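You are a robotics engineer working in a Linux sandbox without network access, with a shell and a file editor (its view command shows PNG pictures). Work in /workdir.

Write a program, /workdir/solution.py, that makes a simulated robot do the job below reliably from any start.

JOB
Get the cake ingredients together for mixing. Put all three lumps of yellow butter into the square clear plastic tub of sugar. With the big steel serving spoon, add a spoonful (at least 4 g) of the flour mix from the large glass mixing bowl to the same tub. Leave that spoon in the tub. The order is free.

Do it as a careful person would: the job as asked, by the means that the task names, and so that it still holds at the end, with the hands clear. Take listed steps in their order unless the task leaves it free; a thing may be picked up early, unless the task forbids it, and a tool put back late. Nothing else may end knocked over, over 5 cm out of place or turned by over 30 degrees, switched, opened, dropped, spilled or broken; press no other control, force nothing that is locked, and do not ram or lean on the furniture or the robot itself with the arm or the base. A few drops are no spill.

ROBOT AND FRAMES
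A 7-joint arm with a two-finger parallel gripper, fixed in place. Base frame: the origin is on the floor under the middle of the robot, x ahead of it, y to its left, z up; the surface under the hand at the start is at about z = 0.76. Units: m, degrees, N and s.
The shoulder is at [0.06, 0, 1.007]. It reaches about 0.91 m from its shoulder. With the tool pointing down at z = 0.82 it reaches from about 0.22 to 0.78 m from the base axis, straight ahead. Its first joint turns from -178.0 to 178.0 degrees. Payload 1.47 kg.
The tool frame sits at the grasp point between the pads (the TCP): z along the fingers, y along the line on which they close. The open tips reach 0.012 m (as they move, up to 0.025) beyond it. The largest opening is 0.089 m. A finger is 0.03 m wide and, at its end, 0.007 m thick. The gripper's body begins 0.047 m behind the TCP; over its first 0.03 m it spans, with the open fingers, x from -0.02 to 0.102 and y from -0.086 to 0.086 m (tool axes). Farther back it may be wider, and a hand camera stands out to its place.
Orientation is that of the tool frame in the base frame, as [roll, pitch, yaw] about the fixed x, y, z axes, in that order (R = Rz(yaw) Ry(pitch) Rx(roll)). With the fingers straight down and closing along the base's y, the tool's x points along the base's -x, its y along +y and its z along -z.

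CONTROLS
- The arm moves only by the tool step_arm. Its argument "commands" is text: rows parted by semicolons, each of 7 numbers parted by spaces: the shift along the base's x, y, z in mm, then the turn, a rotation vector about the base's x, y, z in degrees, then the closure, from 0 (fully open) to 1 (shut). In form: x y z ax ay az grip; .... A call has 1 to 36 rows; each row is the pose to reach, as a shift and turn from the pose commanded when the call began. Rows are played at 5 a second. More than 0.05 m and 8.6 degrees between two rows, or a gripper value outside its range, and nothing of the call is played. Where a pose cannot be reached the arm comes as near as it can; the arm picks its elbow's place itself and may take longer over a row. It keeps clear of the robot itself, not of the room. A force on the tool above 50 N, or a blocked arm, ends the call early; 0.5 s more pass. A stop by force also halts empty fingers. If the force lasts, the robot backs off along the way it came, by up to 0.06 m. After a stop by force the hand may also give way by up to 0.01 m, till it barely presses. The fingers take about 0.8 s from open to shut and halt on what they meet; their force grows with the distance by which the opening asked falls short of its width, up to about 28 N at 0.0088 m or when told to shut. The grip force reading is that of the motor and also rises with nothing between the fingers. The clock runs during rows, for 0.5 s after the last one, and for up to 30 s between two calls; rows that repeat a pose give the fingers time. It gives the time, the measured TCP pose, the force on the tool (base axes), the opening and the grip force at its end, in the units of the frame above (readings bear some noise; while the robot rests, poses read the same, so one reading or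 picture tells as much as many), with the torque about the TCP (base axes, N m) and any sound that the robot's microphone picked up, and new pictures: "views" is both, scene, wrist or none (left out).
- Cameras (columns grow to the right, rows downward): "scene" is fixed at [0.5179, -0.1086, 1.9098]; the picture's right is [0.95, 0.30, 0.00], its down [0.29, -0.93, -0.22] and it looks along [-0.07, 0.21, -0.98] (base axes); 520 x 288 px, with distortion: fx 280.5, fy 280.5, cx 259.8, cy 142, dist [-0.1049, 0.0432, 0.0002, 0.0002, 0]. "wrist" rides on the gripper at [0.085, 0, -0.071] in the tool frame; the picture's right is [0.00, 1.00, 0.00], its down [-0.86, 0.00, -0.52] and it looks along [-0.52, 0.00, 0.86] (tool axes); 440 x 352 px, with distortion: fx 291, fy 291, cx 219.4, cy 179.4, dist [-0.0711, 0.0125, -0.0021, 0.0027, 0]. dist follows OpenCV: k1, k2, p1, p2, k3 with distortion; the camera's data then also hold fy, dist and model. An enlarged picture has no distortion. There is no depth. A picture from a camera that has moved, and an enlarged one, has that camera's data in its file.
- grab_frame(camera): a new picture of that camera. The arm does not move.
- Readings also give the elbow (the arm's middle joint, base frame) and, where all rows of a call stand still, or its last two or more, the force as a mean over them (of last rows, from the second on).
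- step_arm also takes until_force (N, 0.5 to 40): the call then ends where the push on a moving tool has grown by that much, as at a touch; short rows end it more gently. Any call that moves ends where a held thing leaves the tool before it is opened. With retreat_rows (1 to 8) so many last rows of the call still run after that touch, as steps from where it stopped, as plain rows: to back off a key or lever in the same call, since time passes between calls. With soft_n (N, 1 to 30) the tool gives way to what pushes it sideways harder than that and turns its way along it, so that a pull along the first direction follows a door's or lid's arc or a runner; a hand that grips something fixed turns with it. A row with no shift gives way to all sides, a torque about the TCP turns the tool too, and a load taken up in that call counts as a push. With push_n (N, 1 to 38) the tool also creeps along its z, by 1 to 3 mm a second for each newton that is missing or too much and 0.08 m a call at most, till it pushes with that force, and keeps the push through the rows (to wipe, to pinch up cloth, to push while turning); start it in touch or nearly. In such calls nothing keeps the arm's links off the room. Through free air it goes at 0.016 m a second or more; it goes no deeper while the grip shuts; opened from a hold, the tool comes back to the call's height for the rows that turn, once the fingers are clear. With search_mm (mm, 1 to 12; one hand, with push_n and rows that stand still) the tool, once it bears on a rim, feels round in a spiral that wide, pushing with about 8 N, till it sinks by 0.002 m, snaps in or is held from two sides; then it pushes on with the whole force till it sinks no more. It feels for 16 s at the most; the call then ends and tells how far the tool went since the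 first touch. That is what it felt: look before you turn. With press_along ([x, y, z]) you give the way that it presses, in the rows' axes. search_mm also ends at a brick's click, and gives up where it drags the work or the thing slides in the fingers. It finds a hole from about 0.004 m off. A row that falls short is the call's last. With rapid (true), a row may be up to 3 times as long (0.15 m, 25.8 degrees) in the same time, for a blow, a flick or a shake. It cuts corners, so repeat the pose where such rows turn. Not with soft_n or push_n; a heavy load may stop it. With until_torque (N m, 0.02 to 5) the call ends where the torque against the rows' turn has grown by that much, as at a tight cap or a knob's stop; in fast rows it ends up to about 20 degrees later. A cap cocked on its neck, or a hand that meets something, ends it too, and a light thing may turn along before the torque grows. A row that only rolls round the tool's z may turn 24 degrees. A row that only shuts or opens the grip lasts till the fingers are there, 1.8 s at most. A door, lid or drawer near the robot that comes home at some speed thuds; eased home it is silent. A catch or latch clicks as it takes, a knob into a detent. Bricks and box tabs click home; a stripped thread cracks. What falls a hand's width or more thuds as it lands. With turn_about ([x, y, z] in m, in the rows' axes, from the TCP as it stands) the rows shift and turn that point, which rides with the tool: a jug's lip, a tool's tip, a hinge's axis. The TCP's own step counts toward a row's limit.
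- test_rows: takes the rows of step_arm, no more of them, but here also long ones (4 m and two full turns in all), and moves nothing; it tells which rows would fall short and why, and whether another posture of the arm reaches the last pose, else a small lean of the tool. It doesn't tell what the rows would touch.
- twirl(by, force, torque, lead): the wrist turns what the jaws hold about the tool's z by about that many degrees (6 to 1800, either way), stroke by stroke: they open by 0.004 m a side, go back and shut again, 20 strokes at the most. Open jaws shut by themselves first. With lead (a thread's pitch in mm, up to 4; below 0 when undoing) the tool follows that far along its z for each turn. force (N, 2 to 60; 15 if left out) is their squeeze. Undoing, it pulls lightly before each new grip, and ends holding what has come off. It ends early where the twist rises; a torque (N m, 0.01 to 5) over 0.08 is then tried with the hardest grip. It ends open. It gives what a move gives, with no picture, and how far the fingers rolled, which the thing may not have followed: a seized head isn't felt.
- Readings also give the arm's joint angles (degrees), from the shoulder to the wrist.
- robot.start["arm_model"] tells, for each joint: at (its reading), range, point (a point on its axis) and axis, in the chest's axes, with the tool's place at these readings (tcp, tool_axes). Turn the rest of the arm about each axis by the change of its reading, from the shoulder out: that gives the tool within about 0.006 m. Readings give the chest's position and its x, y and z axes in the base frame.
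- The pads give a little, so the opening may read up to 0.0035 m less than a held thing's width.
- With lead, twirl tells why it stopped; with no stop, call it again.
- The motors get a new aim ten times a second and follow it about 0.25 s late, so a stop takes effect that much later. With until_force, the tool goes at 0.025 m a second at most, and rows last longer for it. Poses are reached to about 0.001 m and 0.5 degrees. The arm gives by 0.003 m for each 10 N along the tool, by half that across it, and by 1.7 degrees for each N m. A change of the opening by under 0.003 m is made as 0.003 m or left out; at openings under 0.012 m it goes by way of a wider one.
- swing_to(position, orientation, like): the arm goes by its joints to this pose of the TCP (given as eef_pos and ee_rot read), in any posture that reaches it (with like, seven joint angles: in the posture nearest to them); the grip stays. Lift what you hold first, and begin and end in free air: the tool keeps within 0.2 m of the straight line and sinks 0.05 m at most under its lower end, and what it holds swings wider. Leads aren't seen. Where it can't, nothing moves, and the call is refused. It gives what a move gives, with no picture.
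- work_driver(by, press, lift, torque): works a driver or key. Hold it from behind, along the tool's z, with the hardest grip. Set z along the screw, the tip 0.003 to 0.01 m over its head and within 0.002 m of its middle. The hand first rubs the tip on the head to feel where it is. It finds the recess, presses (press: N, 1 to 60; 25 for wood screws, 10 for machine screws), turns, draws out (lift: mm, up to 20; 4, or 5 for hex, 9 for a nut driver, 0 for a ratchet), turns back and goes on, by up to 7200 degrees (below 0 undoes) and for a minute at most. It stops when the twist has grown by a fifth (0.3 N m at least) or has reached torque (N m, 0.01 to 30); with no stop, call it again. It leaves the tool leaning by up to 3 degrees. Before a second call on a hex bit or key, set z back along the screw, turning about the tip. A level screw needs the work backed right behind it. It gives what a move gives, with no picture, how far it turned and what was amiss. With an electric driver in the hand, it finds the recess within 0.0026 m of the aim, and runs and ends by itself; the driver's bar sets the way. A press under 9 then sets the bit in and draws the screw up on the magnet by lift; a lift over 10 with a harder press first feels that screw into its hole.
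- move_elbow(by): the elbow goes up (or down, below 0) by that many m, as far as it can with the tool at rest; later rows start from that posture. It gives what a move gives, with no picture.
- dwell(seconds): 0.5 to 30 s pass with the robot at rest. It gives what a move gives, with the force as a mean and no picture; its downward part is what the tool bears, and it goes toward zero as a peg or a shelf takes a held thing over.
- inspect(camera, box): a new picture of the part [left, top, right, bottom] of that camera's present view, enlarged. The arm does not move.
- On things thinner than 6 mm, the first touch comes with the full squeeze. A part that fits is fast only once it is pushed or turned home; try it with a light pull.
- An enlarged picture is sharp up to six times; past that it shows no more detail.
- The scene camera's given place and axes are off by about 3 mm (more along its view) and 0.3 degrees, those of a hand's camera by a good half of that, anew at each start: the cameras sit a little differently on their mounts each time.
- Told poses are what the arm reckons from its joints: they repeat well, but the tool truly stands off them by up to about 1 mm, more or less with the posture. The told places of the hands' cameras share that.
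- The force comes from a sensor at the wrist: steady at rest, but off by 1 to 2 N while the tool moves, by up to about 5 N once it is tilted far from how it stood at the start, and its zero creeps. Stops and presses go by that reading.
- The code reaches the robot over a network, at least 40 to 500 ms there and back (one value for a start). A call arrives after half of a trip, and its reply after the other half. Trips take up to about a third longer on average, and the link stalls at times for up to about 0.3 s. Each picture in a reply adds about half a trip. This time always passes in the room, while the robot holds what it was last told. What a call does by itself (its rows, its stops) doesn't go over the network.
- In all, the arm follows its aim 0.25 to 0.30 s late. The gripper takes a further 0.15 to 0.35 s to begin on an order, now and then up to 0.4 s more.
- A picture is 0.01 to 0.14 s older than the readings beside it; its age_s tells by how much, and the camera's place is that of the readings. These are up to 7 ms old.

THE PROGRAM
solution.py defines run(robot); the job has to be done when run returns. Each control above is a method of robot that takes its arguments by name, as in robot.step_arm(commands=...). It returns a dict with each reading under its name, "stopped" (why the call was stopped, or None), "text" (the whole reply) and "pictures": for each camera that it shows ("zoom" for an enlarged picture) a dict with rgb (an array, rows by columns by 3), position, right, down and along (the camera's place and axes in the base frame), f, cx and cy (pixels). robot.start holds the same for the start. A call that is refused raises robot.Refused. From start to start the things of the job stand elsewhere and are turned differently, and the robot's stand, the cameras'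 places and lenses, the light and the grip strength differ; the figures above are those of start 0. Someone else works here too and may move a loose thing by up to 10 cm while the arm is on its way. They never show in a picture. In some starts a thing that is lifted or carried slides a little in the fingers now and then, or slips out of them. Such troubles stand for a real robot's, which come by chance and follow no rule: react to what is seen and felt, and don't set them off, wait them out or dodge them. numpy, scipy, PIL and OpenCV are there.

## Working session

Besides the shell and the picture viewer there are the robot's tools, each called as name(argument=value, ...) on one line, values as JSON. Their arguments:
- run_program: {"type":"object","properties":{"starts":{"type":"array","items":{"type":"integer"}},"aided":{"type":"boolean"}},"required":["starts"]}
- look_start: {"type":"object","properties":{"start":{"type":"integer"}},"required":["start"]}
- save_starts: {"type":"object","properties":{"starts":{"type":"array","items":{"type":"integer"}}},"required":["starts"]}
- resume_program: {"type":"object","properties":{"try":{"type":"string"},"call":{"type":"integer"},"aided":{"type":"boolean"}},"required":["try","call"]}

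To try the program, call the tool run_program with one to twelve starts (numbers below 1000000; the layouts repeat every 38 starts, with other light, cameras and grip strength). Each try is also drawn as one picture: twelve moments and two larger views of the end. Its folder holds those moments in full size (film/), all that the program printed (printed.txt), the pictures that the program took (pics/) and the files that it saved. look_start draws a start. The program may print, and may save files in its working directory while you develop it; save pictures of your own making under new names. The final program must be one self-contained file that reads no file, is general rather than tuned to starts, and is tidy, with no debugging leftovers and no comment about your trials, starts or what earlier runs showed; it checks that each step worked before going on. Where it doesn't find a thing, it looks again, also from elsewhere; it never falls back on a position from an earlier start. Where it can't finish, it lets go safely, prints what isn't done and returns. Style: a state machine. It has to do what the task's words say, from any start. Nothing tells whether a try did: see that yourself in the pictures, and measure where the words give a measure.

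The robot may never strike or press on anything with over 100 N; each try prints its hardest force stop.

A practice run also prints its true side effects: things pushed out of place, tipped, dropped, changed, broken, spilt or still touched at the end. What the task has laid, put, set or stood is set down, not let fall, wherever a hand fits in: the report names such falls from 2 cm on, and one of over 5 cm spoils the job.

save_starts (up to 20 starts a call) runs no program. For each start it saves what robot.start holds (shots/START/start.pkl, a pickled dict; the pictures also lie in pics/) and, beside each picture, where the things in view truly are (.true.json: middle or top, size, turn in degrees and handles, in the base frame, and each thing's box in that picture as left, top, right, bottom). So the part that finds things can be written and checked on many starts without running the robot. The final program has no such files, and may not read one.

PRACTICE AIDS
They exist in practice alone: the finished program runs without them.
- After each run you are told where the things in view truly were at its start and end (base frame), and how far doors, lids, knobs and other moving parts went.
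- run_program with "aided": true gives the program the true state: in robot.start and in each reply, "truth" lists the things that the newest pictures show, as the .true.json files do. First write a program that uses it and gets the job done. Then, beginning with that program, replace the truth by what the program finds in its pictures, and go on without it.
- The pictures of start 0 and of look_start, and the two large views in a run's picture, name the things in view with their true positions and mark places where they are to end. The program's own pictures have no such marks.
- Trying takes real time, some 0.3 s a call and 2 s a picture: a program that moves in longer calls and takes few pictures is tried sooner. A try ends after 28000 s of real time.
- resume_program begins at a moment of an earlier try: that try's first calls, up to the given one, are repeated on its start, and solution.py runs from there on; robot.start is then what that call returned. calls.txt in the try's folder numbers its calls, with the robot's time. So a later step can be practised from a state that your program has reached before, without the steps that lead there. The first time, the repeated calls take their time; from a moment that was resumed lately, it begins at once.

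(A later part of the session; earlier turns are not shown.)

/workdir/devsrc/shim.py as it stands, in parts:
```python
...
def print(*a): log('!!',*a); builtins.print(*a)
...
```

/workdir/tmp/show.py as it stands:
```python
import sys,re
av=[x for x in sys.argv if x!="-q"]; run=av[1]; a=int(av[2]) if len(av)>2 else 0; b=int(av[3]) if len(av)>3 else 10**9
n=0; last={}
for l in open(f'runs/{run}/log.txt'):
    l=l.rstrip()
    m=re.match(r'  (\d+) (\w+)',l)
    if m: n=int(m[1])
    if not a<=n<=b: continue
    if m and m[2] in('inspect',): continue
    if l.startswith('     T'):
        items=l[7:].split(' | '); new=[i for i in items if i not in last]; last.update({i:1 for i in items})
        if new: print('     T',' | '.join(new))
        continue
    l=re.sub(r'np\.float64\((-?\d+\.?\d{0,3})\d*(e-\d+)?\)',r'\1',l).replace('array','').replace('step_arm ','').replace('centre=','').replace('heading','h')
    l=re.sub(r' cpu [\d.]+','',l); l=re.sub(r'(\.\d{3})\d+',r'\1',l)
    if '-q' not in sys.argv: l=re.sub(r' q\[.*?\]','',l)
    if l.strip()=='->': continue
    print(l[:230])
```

```bash
cd /workdir; cat runs/024_start107/printed.txt; python tmp/show.py 024_start107 | grep -v '^  [0-9]* .*ask 0.0[45]' | cut -c1-200 | head -170
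```

```text
carry_lump: the held thing slipped out of the fingers
release_lump: the held thing slipped out of the fingers
size_up_lump: no way was found to grip the lump
size_up_lump: no way was found to grip the lump
size_up_lump: no way was found to grip the lump
size_up_lump: no way was found to grip the lump
size_up_lump: no way was found to grip the lump
carry_lump: the held thing slipped out of the fingers
grip_lump: the held thing slipped out of the fingers
grip_lump: the held thing slipped out of the fingers
grip_lump: the held thing slipped out of the fingers
carry_lump: the held thing slipped out of the fingers
release_lump: the held thing slipped out of the fingers
Not done. Not known to be in the tub: 1 of the lumps of butter.
STATE survey
  1 t6.6 p[0.471, -0.081, 1.100] rot[179.9, -9.9, -11.1] F[-0.2, 0.0, 0.1] gap 0.088 sq 0.2 ask 0.088
  2 swing_to t8.8 p[0.471, -0.081, 1.099] rot[-180.0, -9.8, -11.1] F[-0.2, -0.2, -0.2] gap 0.088 sq 0.0
  3 grab_frame scene
     T piece [0.123, 0.603, 0.784] y51.0 t0 | tub [0.345, 0.61, 0.831] y-29.0 t0 | piece [0.016, 0.876, 0.789] y-89.0 t0 | piece [0.076, 0.556, 0.782] y-152.0 t0 | spoon [0.539, 0.525, 0.833] y-128.0 
   -> (Tub(([0.352, 0.612, 0.902]), yaw=-28.815), ([0.516, 0.489, 0.866]), ([0.025, 0.88 , 0.784]), 0)
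STATE size_up_lump
  7 t20.6 p[0.029, 0.764, 1.010] rot[179.9, -20.4, 92.0] F[-0.3, 0.1, -0.3] gap 0.088 sq 0.1 ask 0.088
  8 swing_to t22.4 p[0.029, 0.765, 1.010] rot[179.9, -19.9, 92.6] F[0.0, 0.0, -0.4] gap 0.088 sq 0.1
  9 grab_frame wrist
   -> (Lump(([0.016, 0.876, 0.788]), yaw=91.444, half=(0.020, 0.026, 0.028)), (Pose(p=([0.016, 0.866, 0.798]), h=91.444, lean=45.0), 0.052))
STATE grip_lump
  10 t27.4 p[0.016, 0.866, 0.853] rot[-179.4, -45.1, 91.0] F[-0.1, 0.4, -0.8] gap 0.076 sq 0.2 ask 0.076
  11 t30.8 p[0.016, 0.866, 0.798] rot[-179.4, -45.1, 91.0] F[-0.5, -0.4, -1.4] gap 0.076 sq 0.0 ask 0.076
  12 grab_frame wrist
STATE carry_lump
     >> heard: thud
!! carry_lump: the held thing slipped out of the fingers
STATE recover
  30 dwell t69.7 p[0.236, 0.730, 0.989] rot[-179.8, -24.5, 99.9] F[-0.09, 0.25, -0.41] M[-0.01, 0.01, 0.02] gap 0.046 sq 0.0
STATE survey
  34 swing_to t82.0 p[0.472, -0.081, 1.099] rot[-179.9, -10.1, -11.0] F[-0.1, 0.1, 0.2] gap 0.057 sq 0.1
  35 grab_frame scene
     T piece [0.28, 0.7, 0.773] y50.0 t106
   -> (Tub(([0.352, 0.612, 0.902]), yaw=-28.943), ([0.516, 0.489, 0.866]), ([0.085, 0.56 , 0.784]), 0)
STATE size_up_lump
  38 t91.5 p[0.085, 0.565, 1.010] rot[180.0, -19.9, 87.2] F[-0.3, 0.1, -0.5] gap 0.088 sq 0.1 ask 0.088
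  39 swing_to t93.6 p[0.085, 0.565, 1.009] rot[-179.9, -19.9, 87.6] F[-0.1, 0.2, -0.7] gap 0.088 sq 0.0
  40 grab_frame wrist
   -> (Lump(([0.076, 0.56 , 0.783]), yaw=31.369, half=(0.021, 0.017, 0.022)), (Pose(p=([0.079, 0.561, 0.796]), h=31.369, lean=-15.0), 0.035))
STATE grip_lump
  43 grab_frame wrist
  46 t109.3 p[0.078, 0.560, 0.796] rot[179.8, 15.0, 31.2] F[-0.3, -0.2, 0.3] gap 0.040 sq 0.2 ask 0.039
  47 t111.3 p[0.078, 0.560, 0.796] rot[179.8, 15.0, 31.2] F[-0.3, -0.3, 0.2] gap 0.039 sq 0.0 ask 0.039
  48 t113.2 p[0.078, 0.560, 0.796] rot[179.8, 15.0, 31.2] F[-0.2, -0.2, 0.2] gap 0.038 sq 0.1 ask 0.038
  49 t115.2 p[0.078, 0.560, 0.796] rot[179.8, 15.0, 31.2] F[-0.3, -0.2, 0.1] gap 0.038 sq 0.0 ask 0.038
  50 t117.2 p[0.078, 0.560, 0.796] rot[179.8, 15.0, 31.2] F[-0.3, -0.2, 0.3] gap 0.037 sq 0.0 ask 0.037
  51 t119.1 p[0.078, 0.560, 0.796] rot[179.8, 15.0, 31.2] F[-0.3, -0.2, 0.3] gap 0.037 sq 0.0 ask 0.037
  52 t121.0 p[0.078, 0.560, 0.796] rot[179.8, 15.0, 31.2] F[-0.3, -0.4, 0.3] gap 0.036 sq 0.1 ask 0.036
  53 t123.1 p[0.078, 0.560, 0.796] rot[179.8, 15.0, 31.2] F[-0.3, -0.2, 0.4] gap 0.036 sq 0.2 ask 0.036
  54 t125.0 p[0.078, 0.560, 0.796] rot[179.8, 15.0, 31.2] F[-0.3, -0.3, 0.3] gap 0.036 sq 0.1 ask 0.035
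  55 t126.9 p[0.078, 0.560, 0.796] rot[179.8, 15.0, 31.2] F[-0.1, -0.3, 0.3] gap 0.035 sq 1.1 ask 0.035
  56 t128.2 p[0.078, 0.560, 0.796] rot[179.8, 15.0, 31.2] F[0.0, -0.2, 0.7] gap 0.033 sq 8.0 ask 0.031
  57 t130.2 p[0.078, 0.560, 0.804] rot[179.8, 15.0, 31.2] F[-0.3, -0.4, -0.3] gap 0.033 sq 8.4 ask 0.031
STATE carry_lump
  58 t137.1 p[0.349, 0.618, 0.989] rot[-180.0, -10.2, 105.8] F[-0.1, -0.1, -0.6] gap 0.033 sq 6.9 ask 0.031
  59 grab_frame wrist
     T piece [0.349, 0.621, 0.973] y-75.0 t26
   -> Tub(([0.344, 0.61 , 0.902]), yaw=-29.463)
STATE release_lump
  60 t143.5 p[0.341, 0.616, 0.952] rot[-180.0, -10.1, 105.3] F[0.0, -0.1, -0.6] gap 0.033 sq 7.4 ask 0.031
  61 t145.7 p[0.342, 0.616, 0.923] rot[-180.0, -10.1, 105.3] F[-0.2, 0.0, -0.7] gap 0.031 sq 8.3 ask 0.031 stopped in row 5: the held thing left the tool
!! release_lump: the held thing slipped out of the fingers
STATE recover
  62 dwell t147.6 p[0.342, 0.616, 0.923] rot[-180.0, -10.1, 105.3] F[-0.26, -0.14, -0.63] M[0.03, -0.03, 0.0] gap 0.032 sq 8.2
STATE carry_lump
  63 t151.8 p[0.340, 0.624, 0.990] rot[179.9, -19.8, 105.2] F[-0.2, -0.1, -0.9] gap 0.031 sq 8.7 ask 0.031
  64 grab_frame wrist
     T piece [0.339, 0.632, 0.969] y-74.0 t36
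   -> Tub(([0.345, 0.609, 0.902]), yaw=-29.662)
STATE release_lump
  65 t156.3 p[0.340, 0.624, 0.952] rot[179.9, -19.8, 105.2] F[-0.1, -0.1, -0.7] gap 0.031 sq 7.9 ask 0.031
  66 t160.7 p[0.340, 0.623, 0.871] rot[179.9, -19.8, 105.2] F[-0.2, -0.4, -0.8] gap 0.031 sq 7.9 ask 0.031
  69 grab_frame wrist
     T piece [0.34, 0.633, 0.798] y-79.0 t33
STATE survey
  71 swing_to t173.8 p[0.472, -0.081, 1.100] rot[179.9, -10.0, -11.4] F[-0.2, 0.0, 0.1] gap 0.042 sq 0.1
  72 grab_frame scene
   -> (Tub(([0.352, 0.612, 0.902]), yaw=-28.885), ([0.516, 0.489, 0.866]), ([0.3  , 0.705, 0.784]), 55)
STATE size_up_lump
  75 t183.7 p[0.301, 0.709, 1.009] rot[-180.0, -19.8, 71.2] F[-0.3, 0.0, -0.5] gap 0.088 sq 0.1 ask 0.088
  76 swing_to t185.6 p[0.302, 0.710, 1.010] rot[-179.8, -19.9, 71.0] F[0.0, 0.0, -0.6] gap 0.088 sq 0.1
  77 grab_frame wrist
!! size_up_lump: no way was found to grip the lump
STATE recover
  78 dwell t189.9 p[0.302, 0.710, 1.01] rot[-179.8, -19.9, 71.0] F[-0.03, -0.07, -0.37] M[0.04, 0.0, 0.02] gap 0.088 sq 0.1
  79 t191.1 p[0.302, 0.710, 1.01] rot[-179.8, -19.9, 71.0] F[0.0, 0.0, -0.2] gap 0.088 sq 0.0 ask 0.088
STATE survey
  80 t197.4 p[0.471, -0.082, 1.099] rot[179.9, -10.2, -11.2] F[0.0, -0.5, 0.1] gap 0.088 sq 0.0 ask 0.088
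  81 swing_to t199.4 p[0.471, -0.081, 1.099] rot[180.0, -10.1, -11.1] F[0.1, -0.3, 0.2] gap 0.088 sq 0.0
  82 grab_frame scene
   -> (Tub(([0.352, 0.612, 0.902]), yaw=-28.774), ([0.516, 0.489, 0.866]), ([0.3  , 0.705, 0.784]), 54)
STATE size_up_lump
  85 t209.1 p[0.301, 0.710, 1.010] rot[179.9, -19.7, 71.1] F[0.4, 0.1, -0.5] gap 0.088 sq 0.0 ask 0.088
  86 swing_to t210.8 p[0.301, 0.710, 1.009] rot[179.8, -20.0, 71.4] F[0.1, 0.0, -0.6] gap 0.088 sq 0.0
  87 grab_frame wrist
!! size_up_lump: no way was found to grip the lump
STATE recover
  88 dwell t215.3 p[0.301, 0.710, 1.009] rot[179.8, -20.0, 71.4] F[-0.03, 0.05, -0.45] M[0.01, -0.02, -0.01] gap 0.088 sq 0.1
  89 t216.4 p[0.301, 0.710, 1.009] rot[179.8, -20.0, 71.4] F[0.0, 0.2, -0.3] gap 0.088 sq 0.0 ask 0.088
STATE survey
  90 t222.8 p[0.471, -0.081, 1.100] rot[-179.9, -9.8, -11.5] F[-0.4, -0.1, 0.2] gap 0.088 sq 0.1 ask 0.088
  91 swing_to t224.7 p[0.472, -0.082, 1.100] rot[179.8, -10.2, -11.4] F[-0.3, -0.4, 0.0] gap 0.088 sq 0.1
  92 grab_frame scene
   -> (Tub(([0.352, 0.612, 0.902]), yaw=-28.755), ([0.516, 0.489, 0.866]), ([0.3  , 0.705, 0.784]), 53)
STATE size_up_lump
  95 t234.5 p[0.301, 0.709, 1.009] rot[180.0, -19.6, 71.3] F[-0.3, -0.1, -0.3] gap 0.088 sq 0.0 ask 0.088
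  96 swing_to t236.2 p[0.301, 0.710, 1.009] rot[179.7, -19.9, 71.4] F[-0.3, -0.1, -0.6] gap 0.088 sq 0.0
  97 grab_frame wrist
!! size_up_lump: no way was found to grip the lump
STATE recover
  98 dwell t240.6 p[0.301, 0.710, 1.009] rot[179.7, -20.0, 71.3] F[-0.18, -0.07, -0.56] M[0.04, -0.02, 0.0] gap 0.088 sq 0.1
  99 t241.8 p[0.301, 0.710, 1.009] rot[179.7, -20.0, 71.3] F[-0.1, -0.1, -0.6] gap 0.088 sq 0.2 ask 0.088
STATE survey
  100 t248.2 p[0.472, -0.082, 1.1] rot[-179.8, -10.0, -11.4] F[-0.1, -0.3, 0.0] gap 0.088 sq 0.1 ask 0.088
  101 swing_to t250.0 p[0.472, -0.081, 1.1] rot[-179.9, -9.9, -11.3] F[-0.5, 0.0, -0.1] gap 0.088 sq 0.0
  102 grab_frame scene
   -> (Tub(([0.352, 0.612, 0.902]), yaw=-28.783), ([0.516, 0.489, 0.866]), ([0.3  , 0.705, 0.784]), 53)
STATE size_up_lump
  105 t259.5 p[0.301, 0.709, 1.009] rot[179.9, -20.0, 71.2] F[-0.2, -0.2, -0.5] gap 0.088 sq 0.0 ask 0.088
  106 swing_to t261.2 p[0.301, 0.709, 1.010] rot[-179.8, -20.0, 71.1] F[0.0, 0.3, -0.2] gap 0.088 sq 0.0
  107 grab_frame wrist
!! size_up_lump: no way was found to grip the lump
STATE recover
  108 dwell t264.9 p[0.301, 0.71, 1.01] rot[-179.9, -20.0, 71.1] F[-0.12, -0.05, -0.26] M[0.02, -0.05, 0.0] gap 0.088 sq 0.1
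  109 t266.1 p[0.301, 0.71, 1.01] rot[-179.9, -20.0, 71.1] F[-0.2, 0.0, -0.2] gap 0.088 sq 0.0 ask 0.088
STATE survey
  110 t272.5 p[0.471, -0.081, 1.099] rot[179.8, -10.0, -11.1] F[-0.1, -0.1, 0.0] gap 0.088 sq 0.0 ask 0.088
  111 swing_to t274.4 p[0.472, -0.081, 1.100] rot[179.8, -10.0, -11.1] F[-0.3, -0.7, 0.4] gap 0.088 sq 0.0
  112 grab_frame scene
   -> (Tub(([0.352, 0.612, 0.902]), yaw=-28.713), ([0.516, 0.489, 0.866]), ([0.3  , 0.705, 0.784]), 53)
STATE size_up_lump
  115 t284.2 p[0.300, 0.710, 1.009] rot[179.9, -19.9, 70.8] F[-0.1, -0.1, -0.2] gap 0.088 sq 0.0 ask 0.088
  116 swing_to t285.9 p[0.301, 0.709, 1.01] rot[-180.0, -20.1, 71.3] F[-0.8, 0.1, -0.5] gap 0.088 sq 0.0
  117 grab_frame wrist
!! size_up_lump: no way was found to grip the lump
STATE recover
  118 dwell t290.6 p[0.301, 0.709, 1.009] rot[-180.0, -20.1, 71.3] F[-0.18, -0.2, -0.44] M[0.07, -0.03, 0.0] gap 0.088 sq 0.1
  119 t291.7 p[0.301, 0.709, 1.009] rot[-180.0, -20.1, 71.3] F[-0.1, -0.3, -0.5] gap 0.088 sq 0.1 ask 0.088
STATE survey
  120 t298.2 p[0.471, -0.081, 1.099] rot[-180.0, -10.0, -11.2] F[-0.2, -0.4, 0.2] gap 0.088 sq 0.1 ask 0.088
  121 swing_to t300.0 p[0.472, -0.081, 1.1] rot[-179.9, -10.0, -11.2] F[-0.3, -0.6, 0.1] gap 0.088 sq 0.1
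  122 grab_frame scene
   -> (Tub(([0.352, 0.612, 0.902]), yaw=-28.771), ([0.516, 0.489, 0.866]), ([0.3  , 0.705, 0.784]), 54)
STATE size_up_lump
  125 t309.8 p[0.301, 0.709, 1.009] rot[-179.8, -20.0, 71.1] F[-0.2, -0.3, -0.4] gap 0.088 sq 0.1 ask 0.088
  126 swing_to t311.6 p[0.301, 0.710, 1.009] rot[-179.9, -19.9, 71.0] F[-0.1, -0.6, -0.1] gap 0.088 sq 0.1
  127 grab_frame wrist
   -> (Lump(([0.284, 0.708, 0.793]), yaw=177.557, half=(0.025, 0.030, 0.032)), (Pose(p=([0.273, 0.709, 0.801]), h=357.557, lean=55.0), 0.060))
STATE grip_lump
  128 t318.5 p[0.273, 0.708, 0.855] rot[179.7, -54.9, -2.3] F[0.3, -0.3, 0.5] gap 0.084 sq 0.0 ask 0.084
  129 t321.9 p[0.272, 0.709, 0.801] rot[179.7, -54.9, -2.2] F[0.4, -0.4, 0.3] gap 0.084 sq 0.0 ask 0.084
  130 grab_frame wrist
  131 t324.1 p[0.272, 0.709, 0.800] rot[179.7, -54.9, -2.3] F[0.3, -0.5, 0.4] gap 0.066 sq 0.0 ask 0.065
  132 t325.9 p[0.272, 0.709, 0.800] rot[179.7, -54.9, -2.3] F[0.4, -0.3, 0.5] gap 0.065 sq 0.0 ask 0.065
  133 t328.0 p[0.272, 0.709, 0.800] rot[179.7, -54.9, -2.2] F[0.2, -0.4, 0.4] gap 0.065 sq 0.1 ask 0.064
  134 t329.9 p[0.272, 0.709, 0.800] rot[179.7, -54.9, -2.3] F[0.3, -0.4, 0.5] gap 0.064 sq 0.0 ask 0.064
  135 t331.9 p[0.272, 0.709, 0.800] rot[179.7, -54.9, -2.2] F[0.4, -0.3, 0.5] gap 0.063 sq 0.0 ask 0.063
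  136 t333.8 p[0.272, 0.709, 0.800] rot[179.7, -54.9, -2.3] F[0.4, -0.4, 0.4] gap 0.063 sq 0.0 ask 0.063
  137 t336.0 p[0.272, 0.709, 0.800] rot[179.7, -54.9, -2.2] F[0.3, -0.4, 0.4] gap 0.062 sq 0.7 ask 0.062
STATE carry_lump
     >> heard: thud
!! carry_lump: the held thing slipped out of the fingers
STATE recover
  144 dwell t353.5 p[0.293, 0.674, 0.990] rot[180.0, -43.2, 2.4] F[0.04, -0.41, 0.11] M[0.04, 0.01, 0.05] gap 0.052 sq 0.1
  145 t355.1 p[0.293, 0.674, 0.990] rot[180.0, -43.2, 2.3] F[0.3, -0.4, 0.2] gap 0.063 sq 0.1 ask 0.063
STATE survey
  146 t361.3 p[0.471, -0.082, 1.099] rot[-180.0, -10.0, -11.2] F[-0.1, -0.4, 0.1] gap 0.063 sq 0.0 ask 0.063
  147 swing_to t363.8 p[0.471, -0.081, 1.100] rot[179.9, -10.0, -11.2] F[0.0, -0.2, 0.2] gap 0.063 sq 0.0
  148 grab_frame scene
     T piece [0.247, 0.752, 0.773] y131.0 t106 | piece [0.341, 0.632, 0.797] y-80.0 t35
   -> (Tub(([0.352, 0.612, 0.902]), yaw=-28.920), ([0.516, 0.489, 0.866]), ([0.255, 0.755, 0.784]), 57)
STATE size_up_lump
  151 t373.5 p[0.249, 0.731, 1.009] rot[-179.9, -19.8, 75.3] F[-0.1, -0.5, -0.3] gap 0.088 sq 0.0 ask 0.088
  152 swing_to t375.2 p[0.249, 0.731, 1.009] rot[-179.8, -19.9, 75.2] F[-0.2, -0.3, -0.3] gap 0.088 sq 0.1
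  153 grab_frame wrist
   -> (Lump(([0.246, 0.757, 0.793]), yaw=72.458, half=(0.026, 0.030, 0.033)), (Pose(p=([0.244, 0.754, 0.807]), h=72.458, lean=15.0), 0.061))
STATE grip_lump
  154 t379.6 p[0.244, 0.753, 0.861] rot[179.9, -15.1, 72.7] F[0.0, -0.4, 0.0] gap 0.085 sq 0.0 ask 0.085
  155 t383.0 p[0.244, 0.753, 0.806] rot[179.9, -15.1, 72.7] F[-0.2, -0.3, 0.0] gap 0.085 sq 0.0 ask 0.085
```

View /workdir/runs/024_start107/film.png

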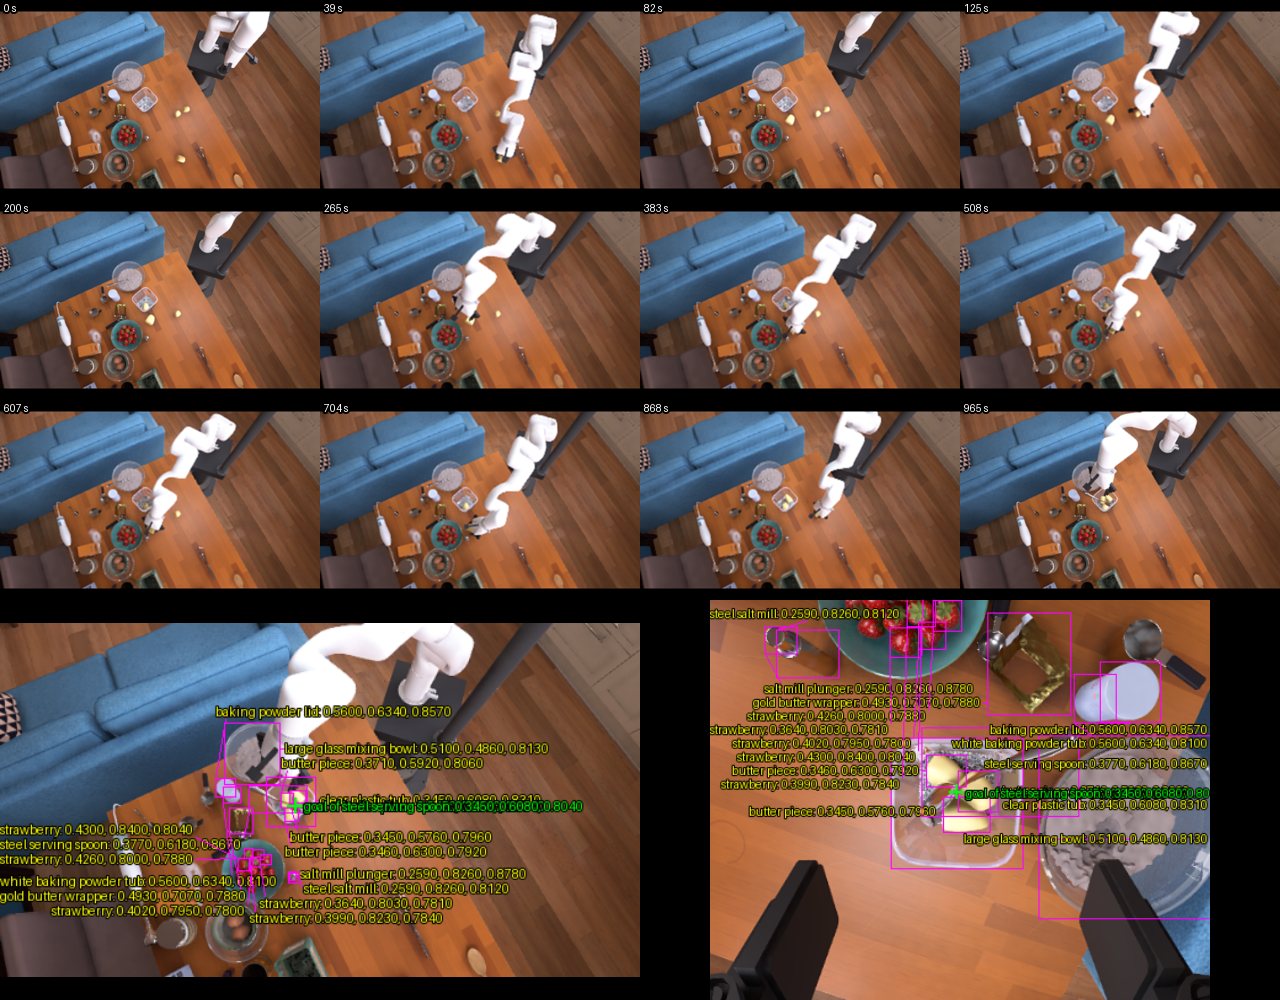

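```bash
cd /workdir; python tmp/show.py 024_start107 12 32 | cut -c1-190; echo; python tmp/show.py 024_start107 137 145 | cut -c1-190;  python tmp/show.py 024_start107 153 1000 | grep -v 'sq 0.[0-3] ask' | cut -c1-190 | head -150
```

```text
  12 grab_frame wrist
     T piece [0.123, 0.603, 0.784] y51.0 t0 | tub [0.345, 0.61, 0.831] y-29.0 t0 | piece [0.016, 0.876, 0.789] y-89.0 t0 | piece [0.076, 0.556, 0.782] y-152.0 t0 | spoon [0.539, 0.525, 0.833
  13 t33.0 p[0.016, 0.866, 0.798] rot[-179.4, -45.1, 91.0] F[-0.2, 0.1, -0.7] gap 0.058 sq 0.1 ask 0.057
  14 t34.9 p[0.016, 0.866, 0.798] rot[-179.4, -45.1, 91.0] F[-0.2, 0.1, -0.6] gap 0.056 sq 0.1 ask 0.057
  15 t37.0 p[0.016, 0.866, 0.798] rot[-179.4, -45.1, 91.0] F[-0.1, 0.1, -0.7] gap 0.056 sq 0.1 ask 0.056
  16 t38.9 p[0.016, 0.866, 0.798] rot[-179.4, -45.1, 91.0] F[-0.2, 0.2, -0.7] gap 0.056 sq 0.1 ask 0.056
  17 t40.9 p[0.016, 0.866, 0.798] rot[-179.4, -45.1, 91.0] F[0.1, 0.1, -0.8] gap 0.056 sq 0.0 ask 0.055
  18 t42.8 p[0.016, 0.866, 0.798] rot[-179.4, -45.1, 91.0] F[0.0, 0.3, -0.7] gap 0.054 sq 0.1 ask 0.055
  19 t44.7 p[0.016, 0.866, 0.798] rot[-179.4, -45.1, 91.0] F[-0.1, 0.3, -0.8] gap 0.054 sq 0.1 ask 0.054
  20 t46.8 p[0.016, 0.866, 0.798] rot[-179.4, -45.1, 91.0] F[0.1, 0.1, -0.9] gap 0.054 sq 0.0 ask 0.054
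  21 t48.9 p[0.016, 0.866, 0.798] rot[-179.4, -45.1, 91.0] F[-0.1, 0.2, -1.0] gap 0.053 sq 0.1 ask 0.053
  22 t50.8 p[0.016, 0.866, 0.798] rot[-179.4, -45.1, 91.0] F[0.0, 0.1, -0.9] gap 0.053 sq 0.0 ask 0.053
  23 t52.8 p[0.016, 0.866, 0.798] rot[-179.4, -45.1, 90.9] F[0.0, 0.2, -0.8] gap 0.052 sq 0.1 ask 0.052
  24 t54.7 p[0.016, 0.866, 0.798] rot[-179.4, -45.1, 90.9] F[-0.1, 0.3, -0.7] gap 0.052 sq 0.1 ask 0.052
  25 t56.7 p[0.016, 0.866, 0.798] rot[-179.4, -45.1, 90.9] F[0.0, 0.4, -0.6] gap 0.052 sq 0.3 ask 0.051
  26 t58.8 p[0.016, 0.866, 0.798] rot[-179.4, -45.1, 90.9] F[-0.2, 0.1, -0.9] gap 0.051 sq 1.4 ask 0.051
  27 t60.5 p[0.016, 0.866, 0.798] rot[-179.4, -45.0, 91.0] F[-0.3, 0.3, -0.6] gap 0.049 sq 7.0 ask 0.047
  28 t62.5 p[0.015, 0.866, 0.806] rot[-179.4, -45.0, 90.9] F[0.0, 0.0, -1.2] gap 0.049 sq 7.2 ask 0.047
STATE carry_lump
  29 t67.7 p[0.236, 0.730, 0.989] rot[-179.7, -24.6, 100.1] F[-0.9, 0.5, -0.4] gap 0.046 sq 0.1 ask 0.047 stopped in row 13: the held thing left the tool
     >> heard: thud
!! carry_lump: the held thing slipped out of the fingers
STATE recover
  30 dwell t69.7 p[0.236, 0.730, 0.989] rot[-179.8, -24.5, 99.9] F[-0.09, 0.25, -0.41] M[-0.01, 0.01, 0.02] gap 0.046 sq 0.0
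  31 t71.3 p[0.236, 0.730, 0.989] rot[-179.8, -24.5, 99.9] F[0.1, 0.3, -0.2] gap 0.057 sq 0.0 ask 0.057
  32 t73.9 p[0.236, 0.730, 1.060] rot[-179.8, -24.5, 99.9] F[-0.4, 0.0, -0.8] gap 0.057 sq 0.0 ask 0.057
STATE survey

  137 t336.0 p[0.272, 0.709, 0.800] rot[179.7, -54.9, -2.2] F[0.3, -0.4, 0.4] gap 0.062 sq 0.7 ask 0.062
  138 t337.7 p[0.272, 0.709, 0.800] rot[179.7, -54.9, -2.2] F[0.4, -0.5, 0.5] gap 0.058 sq 0.1 ask 0.058
  139 t340.0 p[0.272, 0.709, 0.800] rot[179.7, -54.9, -2.2] F[0.3, -0.2, 0.7] gap 0.058 sq 0.4 ask 0.058
  140 t341.9 p[0.272, 0.709, 0.800] rot[179.7, -54.9, -2.2] F[0.6, -0.5, 0.5] gap 0.058 sq 0.7 ask 0.057
  141 t344.4 p[0.272, 0.709, 0.800] rot[179.7, -54.9, -2.3] F[0.5, -0.4, 0.5] gap 0.055 sq 6.2 ask 0.053
  142 t346.4 p[0.273, 0.708, 0.808] rot[179.7, -54.9, -2.2] F[0.7, -0.3, -0.5] gap 0.055 sq 6.5 ask 0.053
STATE carry_lump
  143 t351.6 p[0.293, 0.674, 0.990] rot[-179.9, -43.2, 2.3] F[0.3, -0.3, 0.3] gap 0.052 sq 0.1 ask 0.053 stopped in row 8: the held thing left the tool
     >> heard: thud
!! carry_lump: the held thing slipped out of the fingers
STATE recover
  144 dwell t353.5 p[0.293, 0.674, 0.990] rot[180.0, -43.2, 2.4] F[0.04, -0.41, 0.11] M[0.04, 0.01, 0.05] gap 0.052 sq 0.1
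  145 t355.1 p[0.293, 0.674, 0.990] rot[180.0, -43.2, 2.3] F[0.3, -0.4, 0.2] gap 0.063 sq 0.1 ask 0.063
STATE survey
  153 grab_frame wrist
     T piece [0.123, 0.603, 0.784] y51.0 t0 | tub [0.345, 0.61, 0.831] y-29.0 t0 | piece [0.247, 0.752, 0.773] y131.0 t106 | piece [0.341, 0.632, 0.797] y-80.0 t35 | spoon [0.539, 0.525, 0.8
   -> (Lump(([0.246, 0.757, 0.793]), yaw=72.458, half=(0.026, 0.030, 0.033)), (Pose(p=([0.244, 0.754, 0.807]), h=72.458, lean=15.0), 0.061))
STATE grip_lump
  156 grab_frame wrist
  193 t456.3 p[0.244, 0.753, 0.807] rot[179.8, -15.1, 72.7] F[-0.5, -0.4, 0.1] gap 0.048 sq 0.5 ask 0.048
  194 t457.9 p[0.244, 0.753, 0.808] rot[179.8, -15.2, 72.8] F[-0.5, 0.4, 1.7] gap 0.043 sq 0.9 ask 0.044
  195 t459.5 p[0.243, 0.753, 0.809] rot[179.7, -15.2, 72.8] F[-0.2, -0.4, 3.2] gap 0.039 sq 3.1 ask 0.040
  196 t461.3 p[0.244, 0.753, 0.810] rot[179.7, -15.1, 72.8] F[-0.5, -0.9, 1.8] gap 0.036 sq 2.5 ask 0.036 stopped in row 1: the held thing left the tool
  197 t462.9 p[0.243, 0.753, 0.811] rot[179.6, -15.2, 72.8] F[-0.3, -0.2, 2.2] gap 0.034 sq 3.6 ask 0.033
  198 t464.3 p[0.244, 0.754, 0.811] rot[179.5, -15.3, 72.8] F[-0.3, -0.3, 2.7] gap 0.032 sq 4.9 ask 0.030
!! grip_lump: the held thing slipped out of the fingers
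STATE recover
  200 dwell t468.2 p[0.244, 0.754, 0.813] rot[179.7, -15.2, 72.8] F[-0.29, -0.27, -0.44] M[0.05, -0.04, -0.01] gap 0.03 sq 0.0
STATE survey
  204 swing_to t481.3 p[0.471, -0.081, 1.099] rot[-180.0, -10.0, -11.2] F[-0.4, -0.3, -0.1] gap 0.040 sq 0.1
  205 grab_frame scene
     T piece [0.255, 0.754, 0.773] y138.0 t106 | piece [0.342, 0.63, 0.794] y-82.0 t42
   -> (Tub(([0.352, 0.612, 0.902]), yaw=-28.924), ([0.516, 0.489, 0.866]), ([0.26 , 0.76 , 0.784]), 57)
STATE size_up_lump
  209 swing_to t492.9 p[0.253, 0.735, 1.01] rot[-179.9, -19.9, 75.1] F[0.1, -0.1, -0.5] gap 0.088 sq 0.2
  210 grab_frame wrist
   -> (Lump(([0.253, 0.76 , 0.793]), yaw=77.715, half=(0.026, 0.030, 0.032)), (Pose(p=([0.252, 0.754, 0.806]), h=77.715, lean=25.0), 0.060))
STATE grip_lump
  213 grab_frame wrist
  240 t554.1 p[0.252, 0.753, 0.805] rot[-180.0, -25.1, 77.9] F[0.3, 0.2, 0.5] gap 0.053 sq 0.7 ask 0.052
  241 t555.6 p[0.251, 0.754, 0.807] rot[-180.0, -25.2, 78.0] F[-0.3, 0.3, 1.9] gap 0.048 sq 1.5 ask 0.048
  242 t557.2 p[0.251, 0.754, 0.808] rot[179.9, -25.3, 78.0] F[-0.4, -0.3, 2.8] gap 0.045 sq 3.6 ask 0.045
  243 t558.6 p[0.251, 0.754, 0.809] rot[179.8, -25.5, 78.1] F[-0.7, -0.7, 3.4] gap 0.043 sq 4.8 ask 0.041
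!! grip_lump: the held thing slipped out of the fingers
STATE recover
  245 dwell t562.4 p[0.252, 0.754, 0.813] rot[179.9, -25.3, 78.0] F[-0.33, -0.39, -0.63] M[0.08, -0.04, 0.01] gap 0.041 sq 0.2
STATE survey
  249 swing_to t575.9 p[0.471, -0.081, 1.099] rot[179.9, -10.1, -11.2] F[0.2, -0.3, 0.0] gap 0.052 sq 0.0
  250 grab_frame scene
     T piece [0.257, 0.754, 0.773] y141.0 t106 | piece [0.343, 0.629, 0.793] y-83.0 t45
   -> (Tub(([0.352, 0.612, 0.902]), yaw=-28.925), ([0.516, 0.489, 0.866]), ([0.265, 0.76 , 0.784]), 60)
STATE size_up_lump
  254 swing_to t587.3 p[0.258, 0.736, 1.010] rot[179.9, -20.1, 75.1] F[0.0, -0.1, -0.4] gap 0.088 sq 0.1
  255 grab_frame wrist
   -> (Lump(([0.255, 0.759, 0.793]), yaw=81.750, half=(0.026, 0.030, 0.032)), (Pose(p=([0.255, 0.753, 0.806]), h=81.750, lean=25.0), 0.060))
STATE grip_lump
  258 grab_frame wrist
  284 t646.3 p[0.254, 0.752, 0.806] rot[-179.9, -24.8, 81.3] F[-0.6, -0.1, 0.7] gap 0.053 sq 0.9 ask 0.053
  285 t648.1 p[0.254, 0.752, 0.807] rot[180.0, -24.9, 81.3] F[-0.6, -0.7, 2.5] gap 0.048 sq 1.8 ask 0.049
  286 t649.4 p[0.254, 0.752, 0.808] rot[-180.0, -25.0, 81.4] F[-0.6, -1.3, 3.6] gap 0.046 sq 3.6 ask 0.045
  287 t651.0 p[0.254, 0.753, 0.808] rot[179.9, -25.1, 81.4] F[-1.0, -1.5, 4.3] gap 0.044 sq 6.0 ask 0.042
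!! grip_lump: the held thing slipped out of the fingers
STATE recover
  289 dwell t654.8 p[0.254, 0.752, 0.813] rot[180.0, -25.0, 81.4] F[-0.48, -0.5, -0.62] M[0.13, -0.11, -0.03] gap 0.042 sq 0.0
STATE survey
  293 swing_to t668.1 p[0.471, -0.081, 1.100] rot[179.8, -10.2, -11.1] F[-0.2, -0.7, 0.3] gap 0.053 sq 0.0
  294 grab_frame scene
     T piece [0.259, 0.754, 0.773] y145.0 t106 | piece [0.343, 0.629, 0.793] y-84.0 t46
   -> (Tub(([0.352, 0.612, 0.902]), yaw=-28.954), ([0.516, 0.489, 0.866]), ([0.265, 0.76 , 0.784]), 59)
STATE size_up_lump
  298 swing_to t679.6 p[0.259, 0.736, 1.010] rot[-180.0, -20.0, 75.0] F[-0.1, -0.1, -0.8] gap 0.088 sq 0.1
  299 grab_frame wrist
   -> (Lump(([0.258, 0.759, 0.793]), yaw=-3.518, half=(0.030, 0.026, 0.032)), (Pose(p=([0.25 , 0.755, 0.804]), h=26.481, lean=35.0), 0.059))
STATE grip_lump
  302 grab_frame wrist
  317 t718.0 p[0.25, 0.755, 0.803] rot[-179.9, -35.0, 26.3] F[-0.4, -0.4, -0.3] gap 0.057 sq 1.4 ask 0.057
  318 t720.3 p[0.25, 0.755, 0.803] rot[-179.9, -35.0, 26.3] F[-0.1, -0.4, -0.2] gap 0.056 sq 4.8 ask 0.053
  319 t722.3 p[0.250, 0.754, 0.811] rot[-179.9, -35.0, 26.3] F[-0.2, -0.4, -1.2] gap 0.056 sq 4.7 ask 0.053
STATE carry_lump
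     >> heard: thud
!! carry_lump: the held thing slipped out of the fingers
STATE recover
  321 dwell t728.6 p[0.271, 0.731, 0.989] rot[-179.7, -30.7, 24.6] F[-0.14, -0.47, -0.5] M[0.1, -0.05, 0.05] gap 0.054 sq 0.1
STATE survey
  325 swing_to t740.9 p[0.472, -0.081, 1.099] rot[179.8, -10.1, -11.2] F[-0.6, -0.5, -0.2] gap 0.064 sq 0.1
  326 grab_frame scene
     T piece [0.228, 0.78, 0.773] y174.0 t106 | piece [0.343, 0.629, 0.793] y-85.0 t47
   -> (Tub(([0.352, 0.612, 0.902]), yaw=-28.949), ([0.516, 0.489, 0.866]), ([0.235, 0.785, 0.784]), 60)
STATE size_up_lump
  330 swing_to t752.8 p[0.226, 0.746, 1.009] rot[179.9, -19.8, 77.5] F[-0.7, -0.2, -0.8] gap 0.088 sq 0.0
  331 grab_frame wrist
   -> (Lump(([0.226, 0.782, 0.793]), yaw=25.909, half=(0.030, 0.026, 0.032)), (Pose(p=([0.217, 0.778, 0.802]), h=25.909, lean=45.0), 0.052))
STATE grip_lump
  334 grab_frame wrist
  350 t793.9 p[0.216, 0.777, 0.803] rot[-179.8, -45.0, 26.0] F[-0.4, -0.2, -0.3] gap 0.050 sq 1.4 ask 0.050
  351 t795.5 p[0.216, 0.777, 0.803] rot[-179.8, -45.0, 26.0] F[-0.3, -0.3, -0.3] gap 0.048 sq 6.8 ask 0.046
  352 t797.4 p[0.216, 0.778, 0.811] rot[-179.8, -45.0, 26.0] F[-0.3, -0.2, -1.4] gap 0.048 sq 7.1 ask 0.046
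STATE carry_lump
  353 t803.1 p[0.359, 0.614, 0.990] rot[-179.8, -10.4, 16.1] F[-0.5, -0.3, -0.8] gap 0.047 sq 5.3 ask 0.046
  354 grab_frame wrist
     T piece [0.349, 0.611, 0.958] y-172.0 t140 | piece [0.344, 0.629, 0.793] y-86.0 t47
   -> Tub(([0.346, 0.61 , 0.902]), yaw=-27.056)
STATE release_lump
  355 t807.6 p[0.352, 0.612, 0.952] rot[-179.9, -10.3, 17.8] F[-0.4, -0.5, -1.0] gap 0.047 sq 4.6 ask 0.046
!! release_lump: the held thing slipped out of the fingers
STATE recover
  357 dwell t811.0 p[0.353, 0.612, 0.937] rot[-179.9, -10.3, 17.8] F[-0.49, -0.69, -0.12] M[0.11, -0.1, 0.03] gap 0.045 sq 0.0
STATE survey
  361 swing_to t823.0 p[0.472, -0.081, 1.099] rot[-179.9, -10.2, -11.2] F[-0.3, -0.6, 0.1] gap 0.056 sq 0.0
  362 grab_frame scene
     T tub [0.345, 0.609, 0.831] y-29.0 t0 | piece [0.346, 0.576, 0.799] y62.0 t82 | piece [0.347, 0.63, 0.793] y-85.0 t51
   -> (Tub(([0.352, 0.611, 0.902]), yaw=-28.804), ([0.516, 0.489, 0.866]), ([0.135, 0.61 , 0.784]), 145)
STATE size_up_lump
  366 swing_to t834.7 p[0.135, 0.615, 1.010] rot[-179.9, -20.0, 82.8] F[-0.3, -0.1, -0.4] gap 0.088 sq 0.0
  367 grab_frame wrist
   -> (Lump(([0.124, 0.607, 0.781]), yaw=145.301, half=(0.018, 0.019, 0.021)), (Pose(p=([0.122, 0.604, 0.795]), h=415.301, lean=15.0), 0.036))
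STATE grip_lump
  370 grab_frame wrist
     T piece [0.346, 0.576, 0.799] y62.0 t83
  383 t869.9 p[0.121, 0.604, 0.794] rot[179.9, -15.0, 55.6] F[-0.3, -0.6, -0.5] gap 0.036 sq 1.4 ask 0.035
  384 t871.5 p[0.121, 0.604, 0.794] rot[179.8, -15.0, 55.6] F[-0.4, -0.6, -0.1] gap 0.034 sq 8.3 ask 0.032
  385 t873.5 p[0.121, 0.604, 0.802] rot[179.9, -15.0, 55.6] F[-0.3, -0.7, -1.1] gap 0.034 sq 8.2 ask 0.032
STATE carry_lump
  386 t879.1 p[0.359, 0.612, 0.989] rot[179.9, -9.9, 16.4] F[-0.6, -0.5, -0.4] gap 0.034 sq 6.2 ask 0.032
  387 grab_frame wrist
     T piece [0.359, 0.612, 0.978] y16.0 t5 | piece [0.345, 0.576, 0.797] y62.0 t85 | piece [0.346, 0.629, 0.792] y-85.0 t51
   -> Tub(([0.345, 0.61 , 0.902]), yaw=-29.523)
STATE release_lump
  388 t884.7 p[0.352, 0.612, 0.951] rot[179.9, -9.9, 15.7] F[-0.4, -0.7, -0.4] gap 0.034 sq 7.0 ask 0.032
  389 t889.2 p[0.352, 0.612, 0.866] rot[179.9, -9.9, 15.7] F[-0.1, -0.4, -0.4] gap 0.034 sq 6.7 ask 0.032
  392 grab_frame wrist
     T piece [0.371, 0.592, 0.808] y77.0 t52 | piece [0.344, 0.576, 0.797] y64.0 t85 | piece [0.346, 0.63, 0.792] y-90.0 t54
STATE survey
  394 swing_to t902.5 p[0.472, -0.082, 1.100] rot[179.9, -10.1, -11.1] F[-0.3, -0.4, 0.0] gap 0.045 sq 0.1
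  395 grab_frame scene
   -> (Tub(([0.352, 0.611, 0.902]), yaw=-28.944), ([0.516, 0.489, 0.866]), None, 207)
STATE size_up_spoon
  398 swing_to t911.9 p[0.530, 0.504, 1.064] rot[180.0, -20.0, 47.2] F[-0.2, -0.5, 0.0] gap 0.088 sq 0.1
  399 grab_frame wrist
   -> (([0.511, 0.488, 0.866]), Spoon(([0.538, 0.528, 0.833]), h=51.975, tilt=33.652))
STATE grip_spoon
  402 t920.5 p[0.533, 0.521, 0.844] rot[-180.0, -27.8, 52.0] F[0.5, -0.7, -0.6] gap 0.008 sq 28.0 ask 0.000
   -> SpoonHold(pitch=6)
STATE scoop
  403 t924.5 p[0.529, 0.518, 0.888] rot[-179.9, 1.1, 52.0] F[-0.5, -1.0, -1.1] gap 0.008 sq 27.6 ask 0.000
  404 grab_frame wrist
     T piece [0.371, 0.592, 0.807] y77.0 t53 | piece [0.345, 0.63, 0.792] y-90.0 t54 | spoon [0.528, 0.516, 0.872] y-128.0 t16
     H [-2.8 -0.  16.4] pitch 17 yaw 0 tilt 16 | believed [ 2.7 -0.  13.7] SpoonHold(pitch=6)
   -> SpoonHold(pitch=14.5)
STATE level_spoon
  405 t931.6 p[0.553, 0.476, 1.003] rot[179.8, -5.6, 16.2] F[-0.1, -0.7, -0.8] gap 0.008 sq 27.9 ask 0.000
  406 grab_frame wrist
     T spoon [0.553, 0.476, 0.986] y-164.0 t24
     H [-2.5  0.1 16.9] pitch 18 yaw -0 tilt 24 | believed [ 4.  -0.  15.9] SpoonHold(pitch=14.5)
   -> SpoonHold(pitch=15.0)
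STATE carry_spoon
  407 t936.2 p[0.396, 0.623, 1.014] rot[-179.9, -13.8, 15.8] F[-0.1, -0.7, -1.1] gap 0.008 sq 27.9 ask 0.000
  408 grab_frame wrist
     T piece [0.344, 0.576, 0.796] y64.0 t85 | spoon [0.398, 0.623, 0.998] y-164.0 t32
     H [-2.5  1.  16.5] pitch 18 yaw -0 tilt 32 | believed [ 4.1 -0.  16. ] SpoonHold(pitch=15.0)
   -> (Tub(([0.348, 0.61 , 0.902]), yaw=-29.546), SpoonHold(pitch=15.5))
STATE pour
  409 t943.5 p[0.36, 0.613, 0.966] rot[179.9, -44.4, 15.5] F[0.3, -0.2, -0.9] gap 0.008 sq 28.1 ask 0.000
  410 dwell t945.5 p[0.36, 0.613, 0.966] rot[179.9, -44.4, 15.5] F[0.11, -0.32, -0.77] M[0.06, -0.03, 0.08] gap 0.008 sq 27.7
```

```bash
cd /workdir; python - <<'E'
import json,glob
for s in (31,0,28,30,33):
    t=json.load(open(sorted(glob.glob(f'shots/{s}/pics/*scene*.true.json'))[0]))
    t=t if isinstance(t,list) else t.get('things',t)
    for x in t:
        if 'butter piece' in x['name']: print(s,x)
E
cat tmp/grips.py; ls runs/024_start107 runs/024_start107/film
```

```text
31 {'name': 'butter piece', 'centre': [0.123, 0.603, 0.784], 'size': [0.041, 0.038, 0.048], 'yaw': 51.0, 'tilt': 0, 'foot_top_z': [0.76, 0.808], 'box': [239, 178, 249, 187]}
31 {'name': 'butter piece', 'centre': [0.016, 0.876, 0.789], 'size': [0.037, 0.055, 0.058], 'yaw': -89.0, 'tilt': 0, 'foot_top_z': [0.76, 0.818], 'box': [190, 224, 203, 238]}
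31 {'name': 'butter piece', 'centre': [0.076, 0.556, 0.782], 'size': [0.042, 0.037, 0.044], 'yaw': -152.0, 'tilt': 0, 'foot_top_z': [0.76, 0.804], 'box': [253, 183, 263, 192]}
0 {'name': 'butter piece', 'centre': [0.321, 0.377, 0.784], 'size': [0.041, 0.038, 0.048], 'yaw': 103.0, 'tilt': 0, 'foot_top_z': [0.76, 0.808], 'box': [246, 78, 255, 90]}
0 {'name': 'butter piece', 'centre': [0.673, 0.537, 0.789], 'size': [0.037, 0.055, 0.058], 'yaw': -97.0, 'tilt': 0, 'foot_top_z': [0.76, 0.818], 'box': [330, 67, 345, 81]}
0 {'name': 'butter piece', 'centre': [0.437, 0.208, 0.782], 'size': [0.042, 0.037, 0.044], 'yaw': -145.0, 'tilt': 0, 'foot_top_z': [0.76, 0.804], 'box': [259, 123, 269, 132]}
28 {'name': 'butter piece', 'centre': [0.45, 0.432, 0.784], 'size': [0.041, 0.038, 0.048], 'yaw': -29.0, 'tilt': 0, 'foot_top_z': [0.76, 0.808], 'box': [329, 149, 344, 163]}
28 {'name': 'butter piece', 'centre': [0.545, 0.559, 0.789], 'size': [0.037, 0.055, 0.058], 'yaw': 76.0, 'tilt': 0, 'foot_top_z': [0.76, 0.818], 'box': [366, 182, 381, 200]}
28 {'name': 'butter piece', 'centre': [0.628, 0.484, 0.782], 'size': [0.042, 0.037, 0.044], 'yaw': -174.0, 'tilt': 0, 'foot_top_z': [0.76, 0.804], 'box': [340, 207, 354, 221]}
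30 {'name': 'butter piece', 'centre': [0.541, 0.214, 0.784], 'size': [0.041, 0.038, 0.048], 'yaw': 78.0, 'tilt': 0, 'foot_top_z': [0.76, 0.808], 'box': [221, 119, 235, 132]}
30 {'name': 'butter piece', 'centre': [0.656, 0.136, 0.789], 'size': [0.037, 0.055, 0.058], 'yaw': 166.0, 'tilt': 0, 'foot_top_z': [0.76, 0.818], 'box': [252, 89, 269, 106]}
30 {'name': 'butter piece', 'centre': [0.57, 0.456, 0.782], 'size': [0.042, 0.037, 0.044], 'yaw': 162.0, 'tilt': 0, 'foot_top_z': [0.76, 0.804], 'box': [152, 93, 168, 108]}
33 {'name': 'butter piece', 'centre': [0.623, 0.392, 0.784], 'size': [0.041, 0.038, 0.048], 'yaw': 17.0, 'tilt': 0, 'foot_top_z': [0.76, 0.808], 'box': [247, 233, 259, 246]}
33 {'name': 'butter piece', 'centre': [0.504, 0.35, 0.789], 'size': [0.037, 0.055, 0.058], 'yaw': -37.0, 'tilt': 0, 'foot_top_z': [0.76, 0.818], 'box': [274, 210, 287, 226]}
33 {'name': 'butter piece', 'centre': [0.655, 0.15, 0.782], 'size': [0.042, 0.037, 0.044], 'yaw': -136.0, 'tilt': 0, 'foot_top_z': [0.76, 0.804], 'box': [221, 174, 232, 187]}
import re,glob,sys
for f in sorted(glob.glob(sys.argv[1]+'/log.txt')):
    print(f)
    st=None; seq=[]
    def flush():
        global seq
        if seq:
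            k=next((i for i,x in enumerate(seq) if x[2]>0.35 or x[3]),len(seq))
            print('   ',f"[{seq[0][0]:.0f} {k}]",' '.join(f"{'|' if x[4] else ''}{x[0]:.1f}:{x[1]:.1f}/{x[2]}{x[3]}" for x in seq[max(k-1,0):][:22]))
        seq=[]
    for l in open(f):
        if l.startswith('STATE'):
            s=l.split()[1]
            if s not in('carry_lump','release_lump'): flush()
            st=s; first=True
        m=re.search(r'gap ([\d.]+) sq ([\d.]+) ask ([\d.]+)',l)
        if m and st in('grip_lump','carry_lump','release_lump') and float(m[3])<0.06:
            seq.append((float(m[3])*1000,float(m[1])*1000,float(m[2]),'*' if 'left the' in l else '',first and st!='grip_lump')); first=False
runs/024_start107:
calls.txt
film
film.png
log.txt
pics
printed.txt
solution.py

runs/024_start107/film:
00_0s.png
01_39s.png
02_82s.png
03_125s.png
04_200s.png
05_265s.png
06_383s.png
07_508s.png
08_607s.png
09_704s.png
10_868s.png
11_965s.png
```

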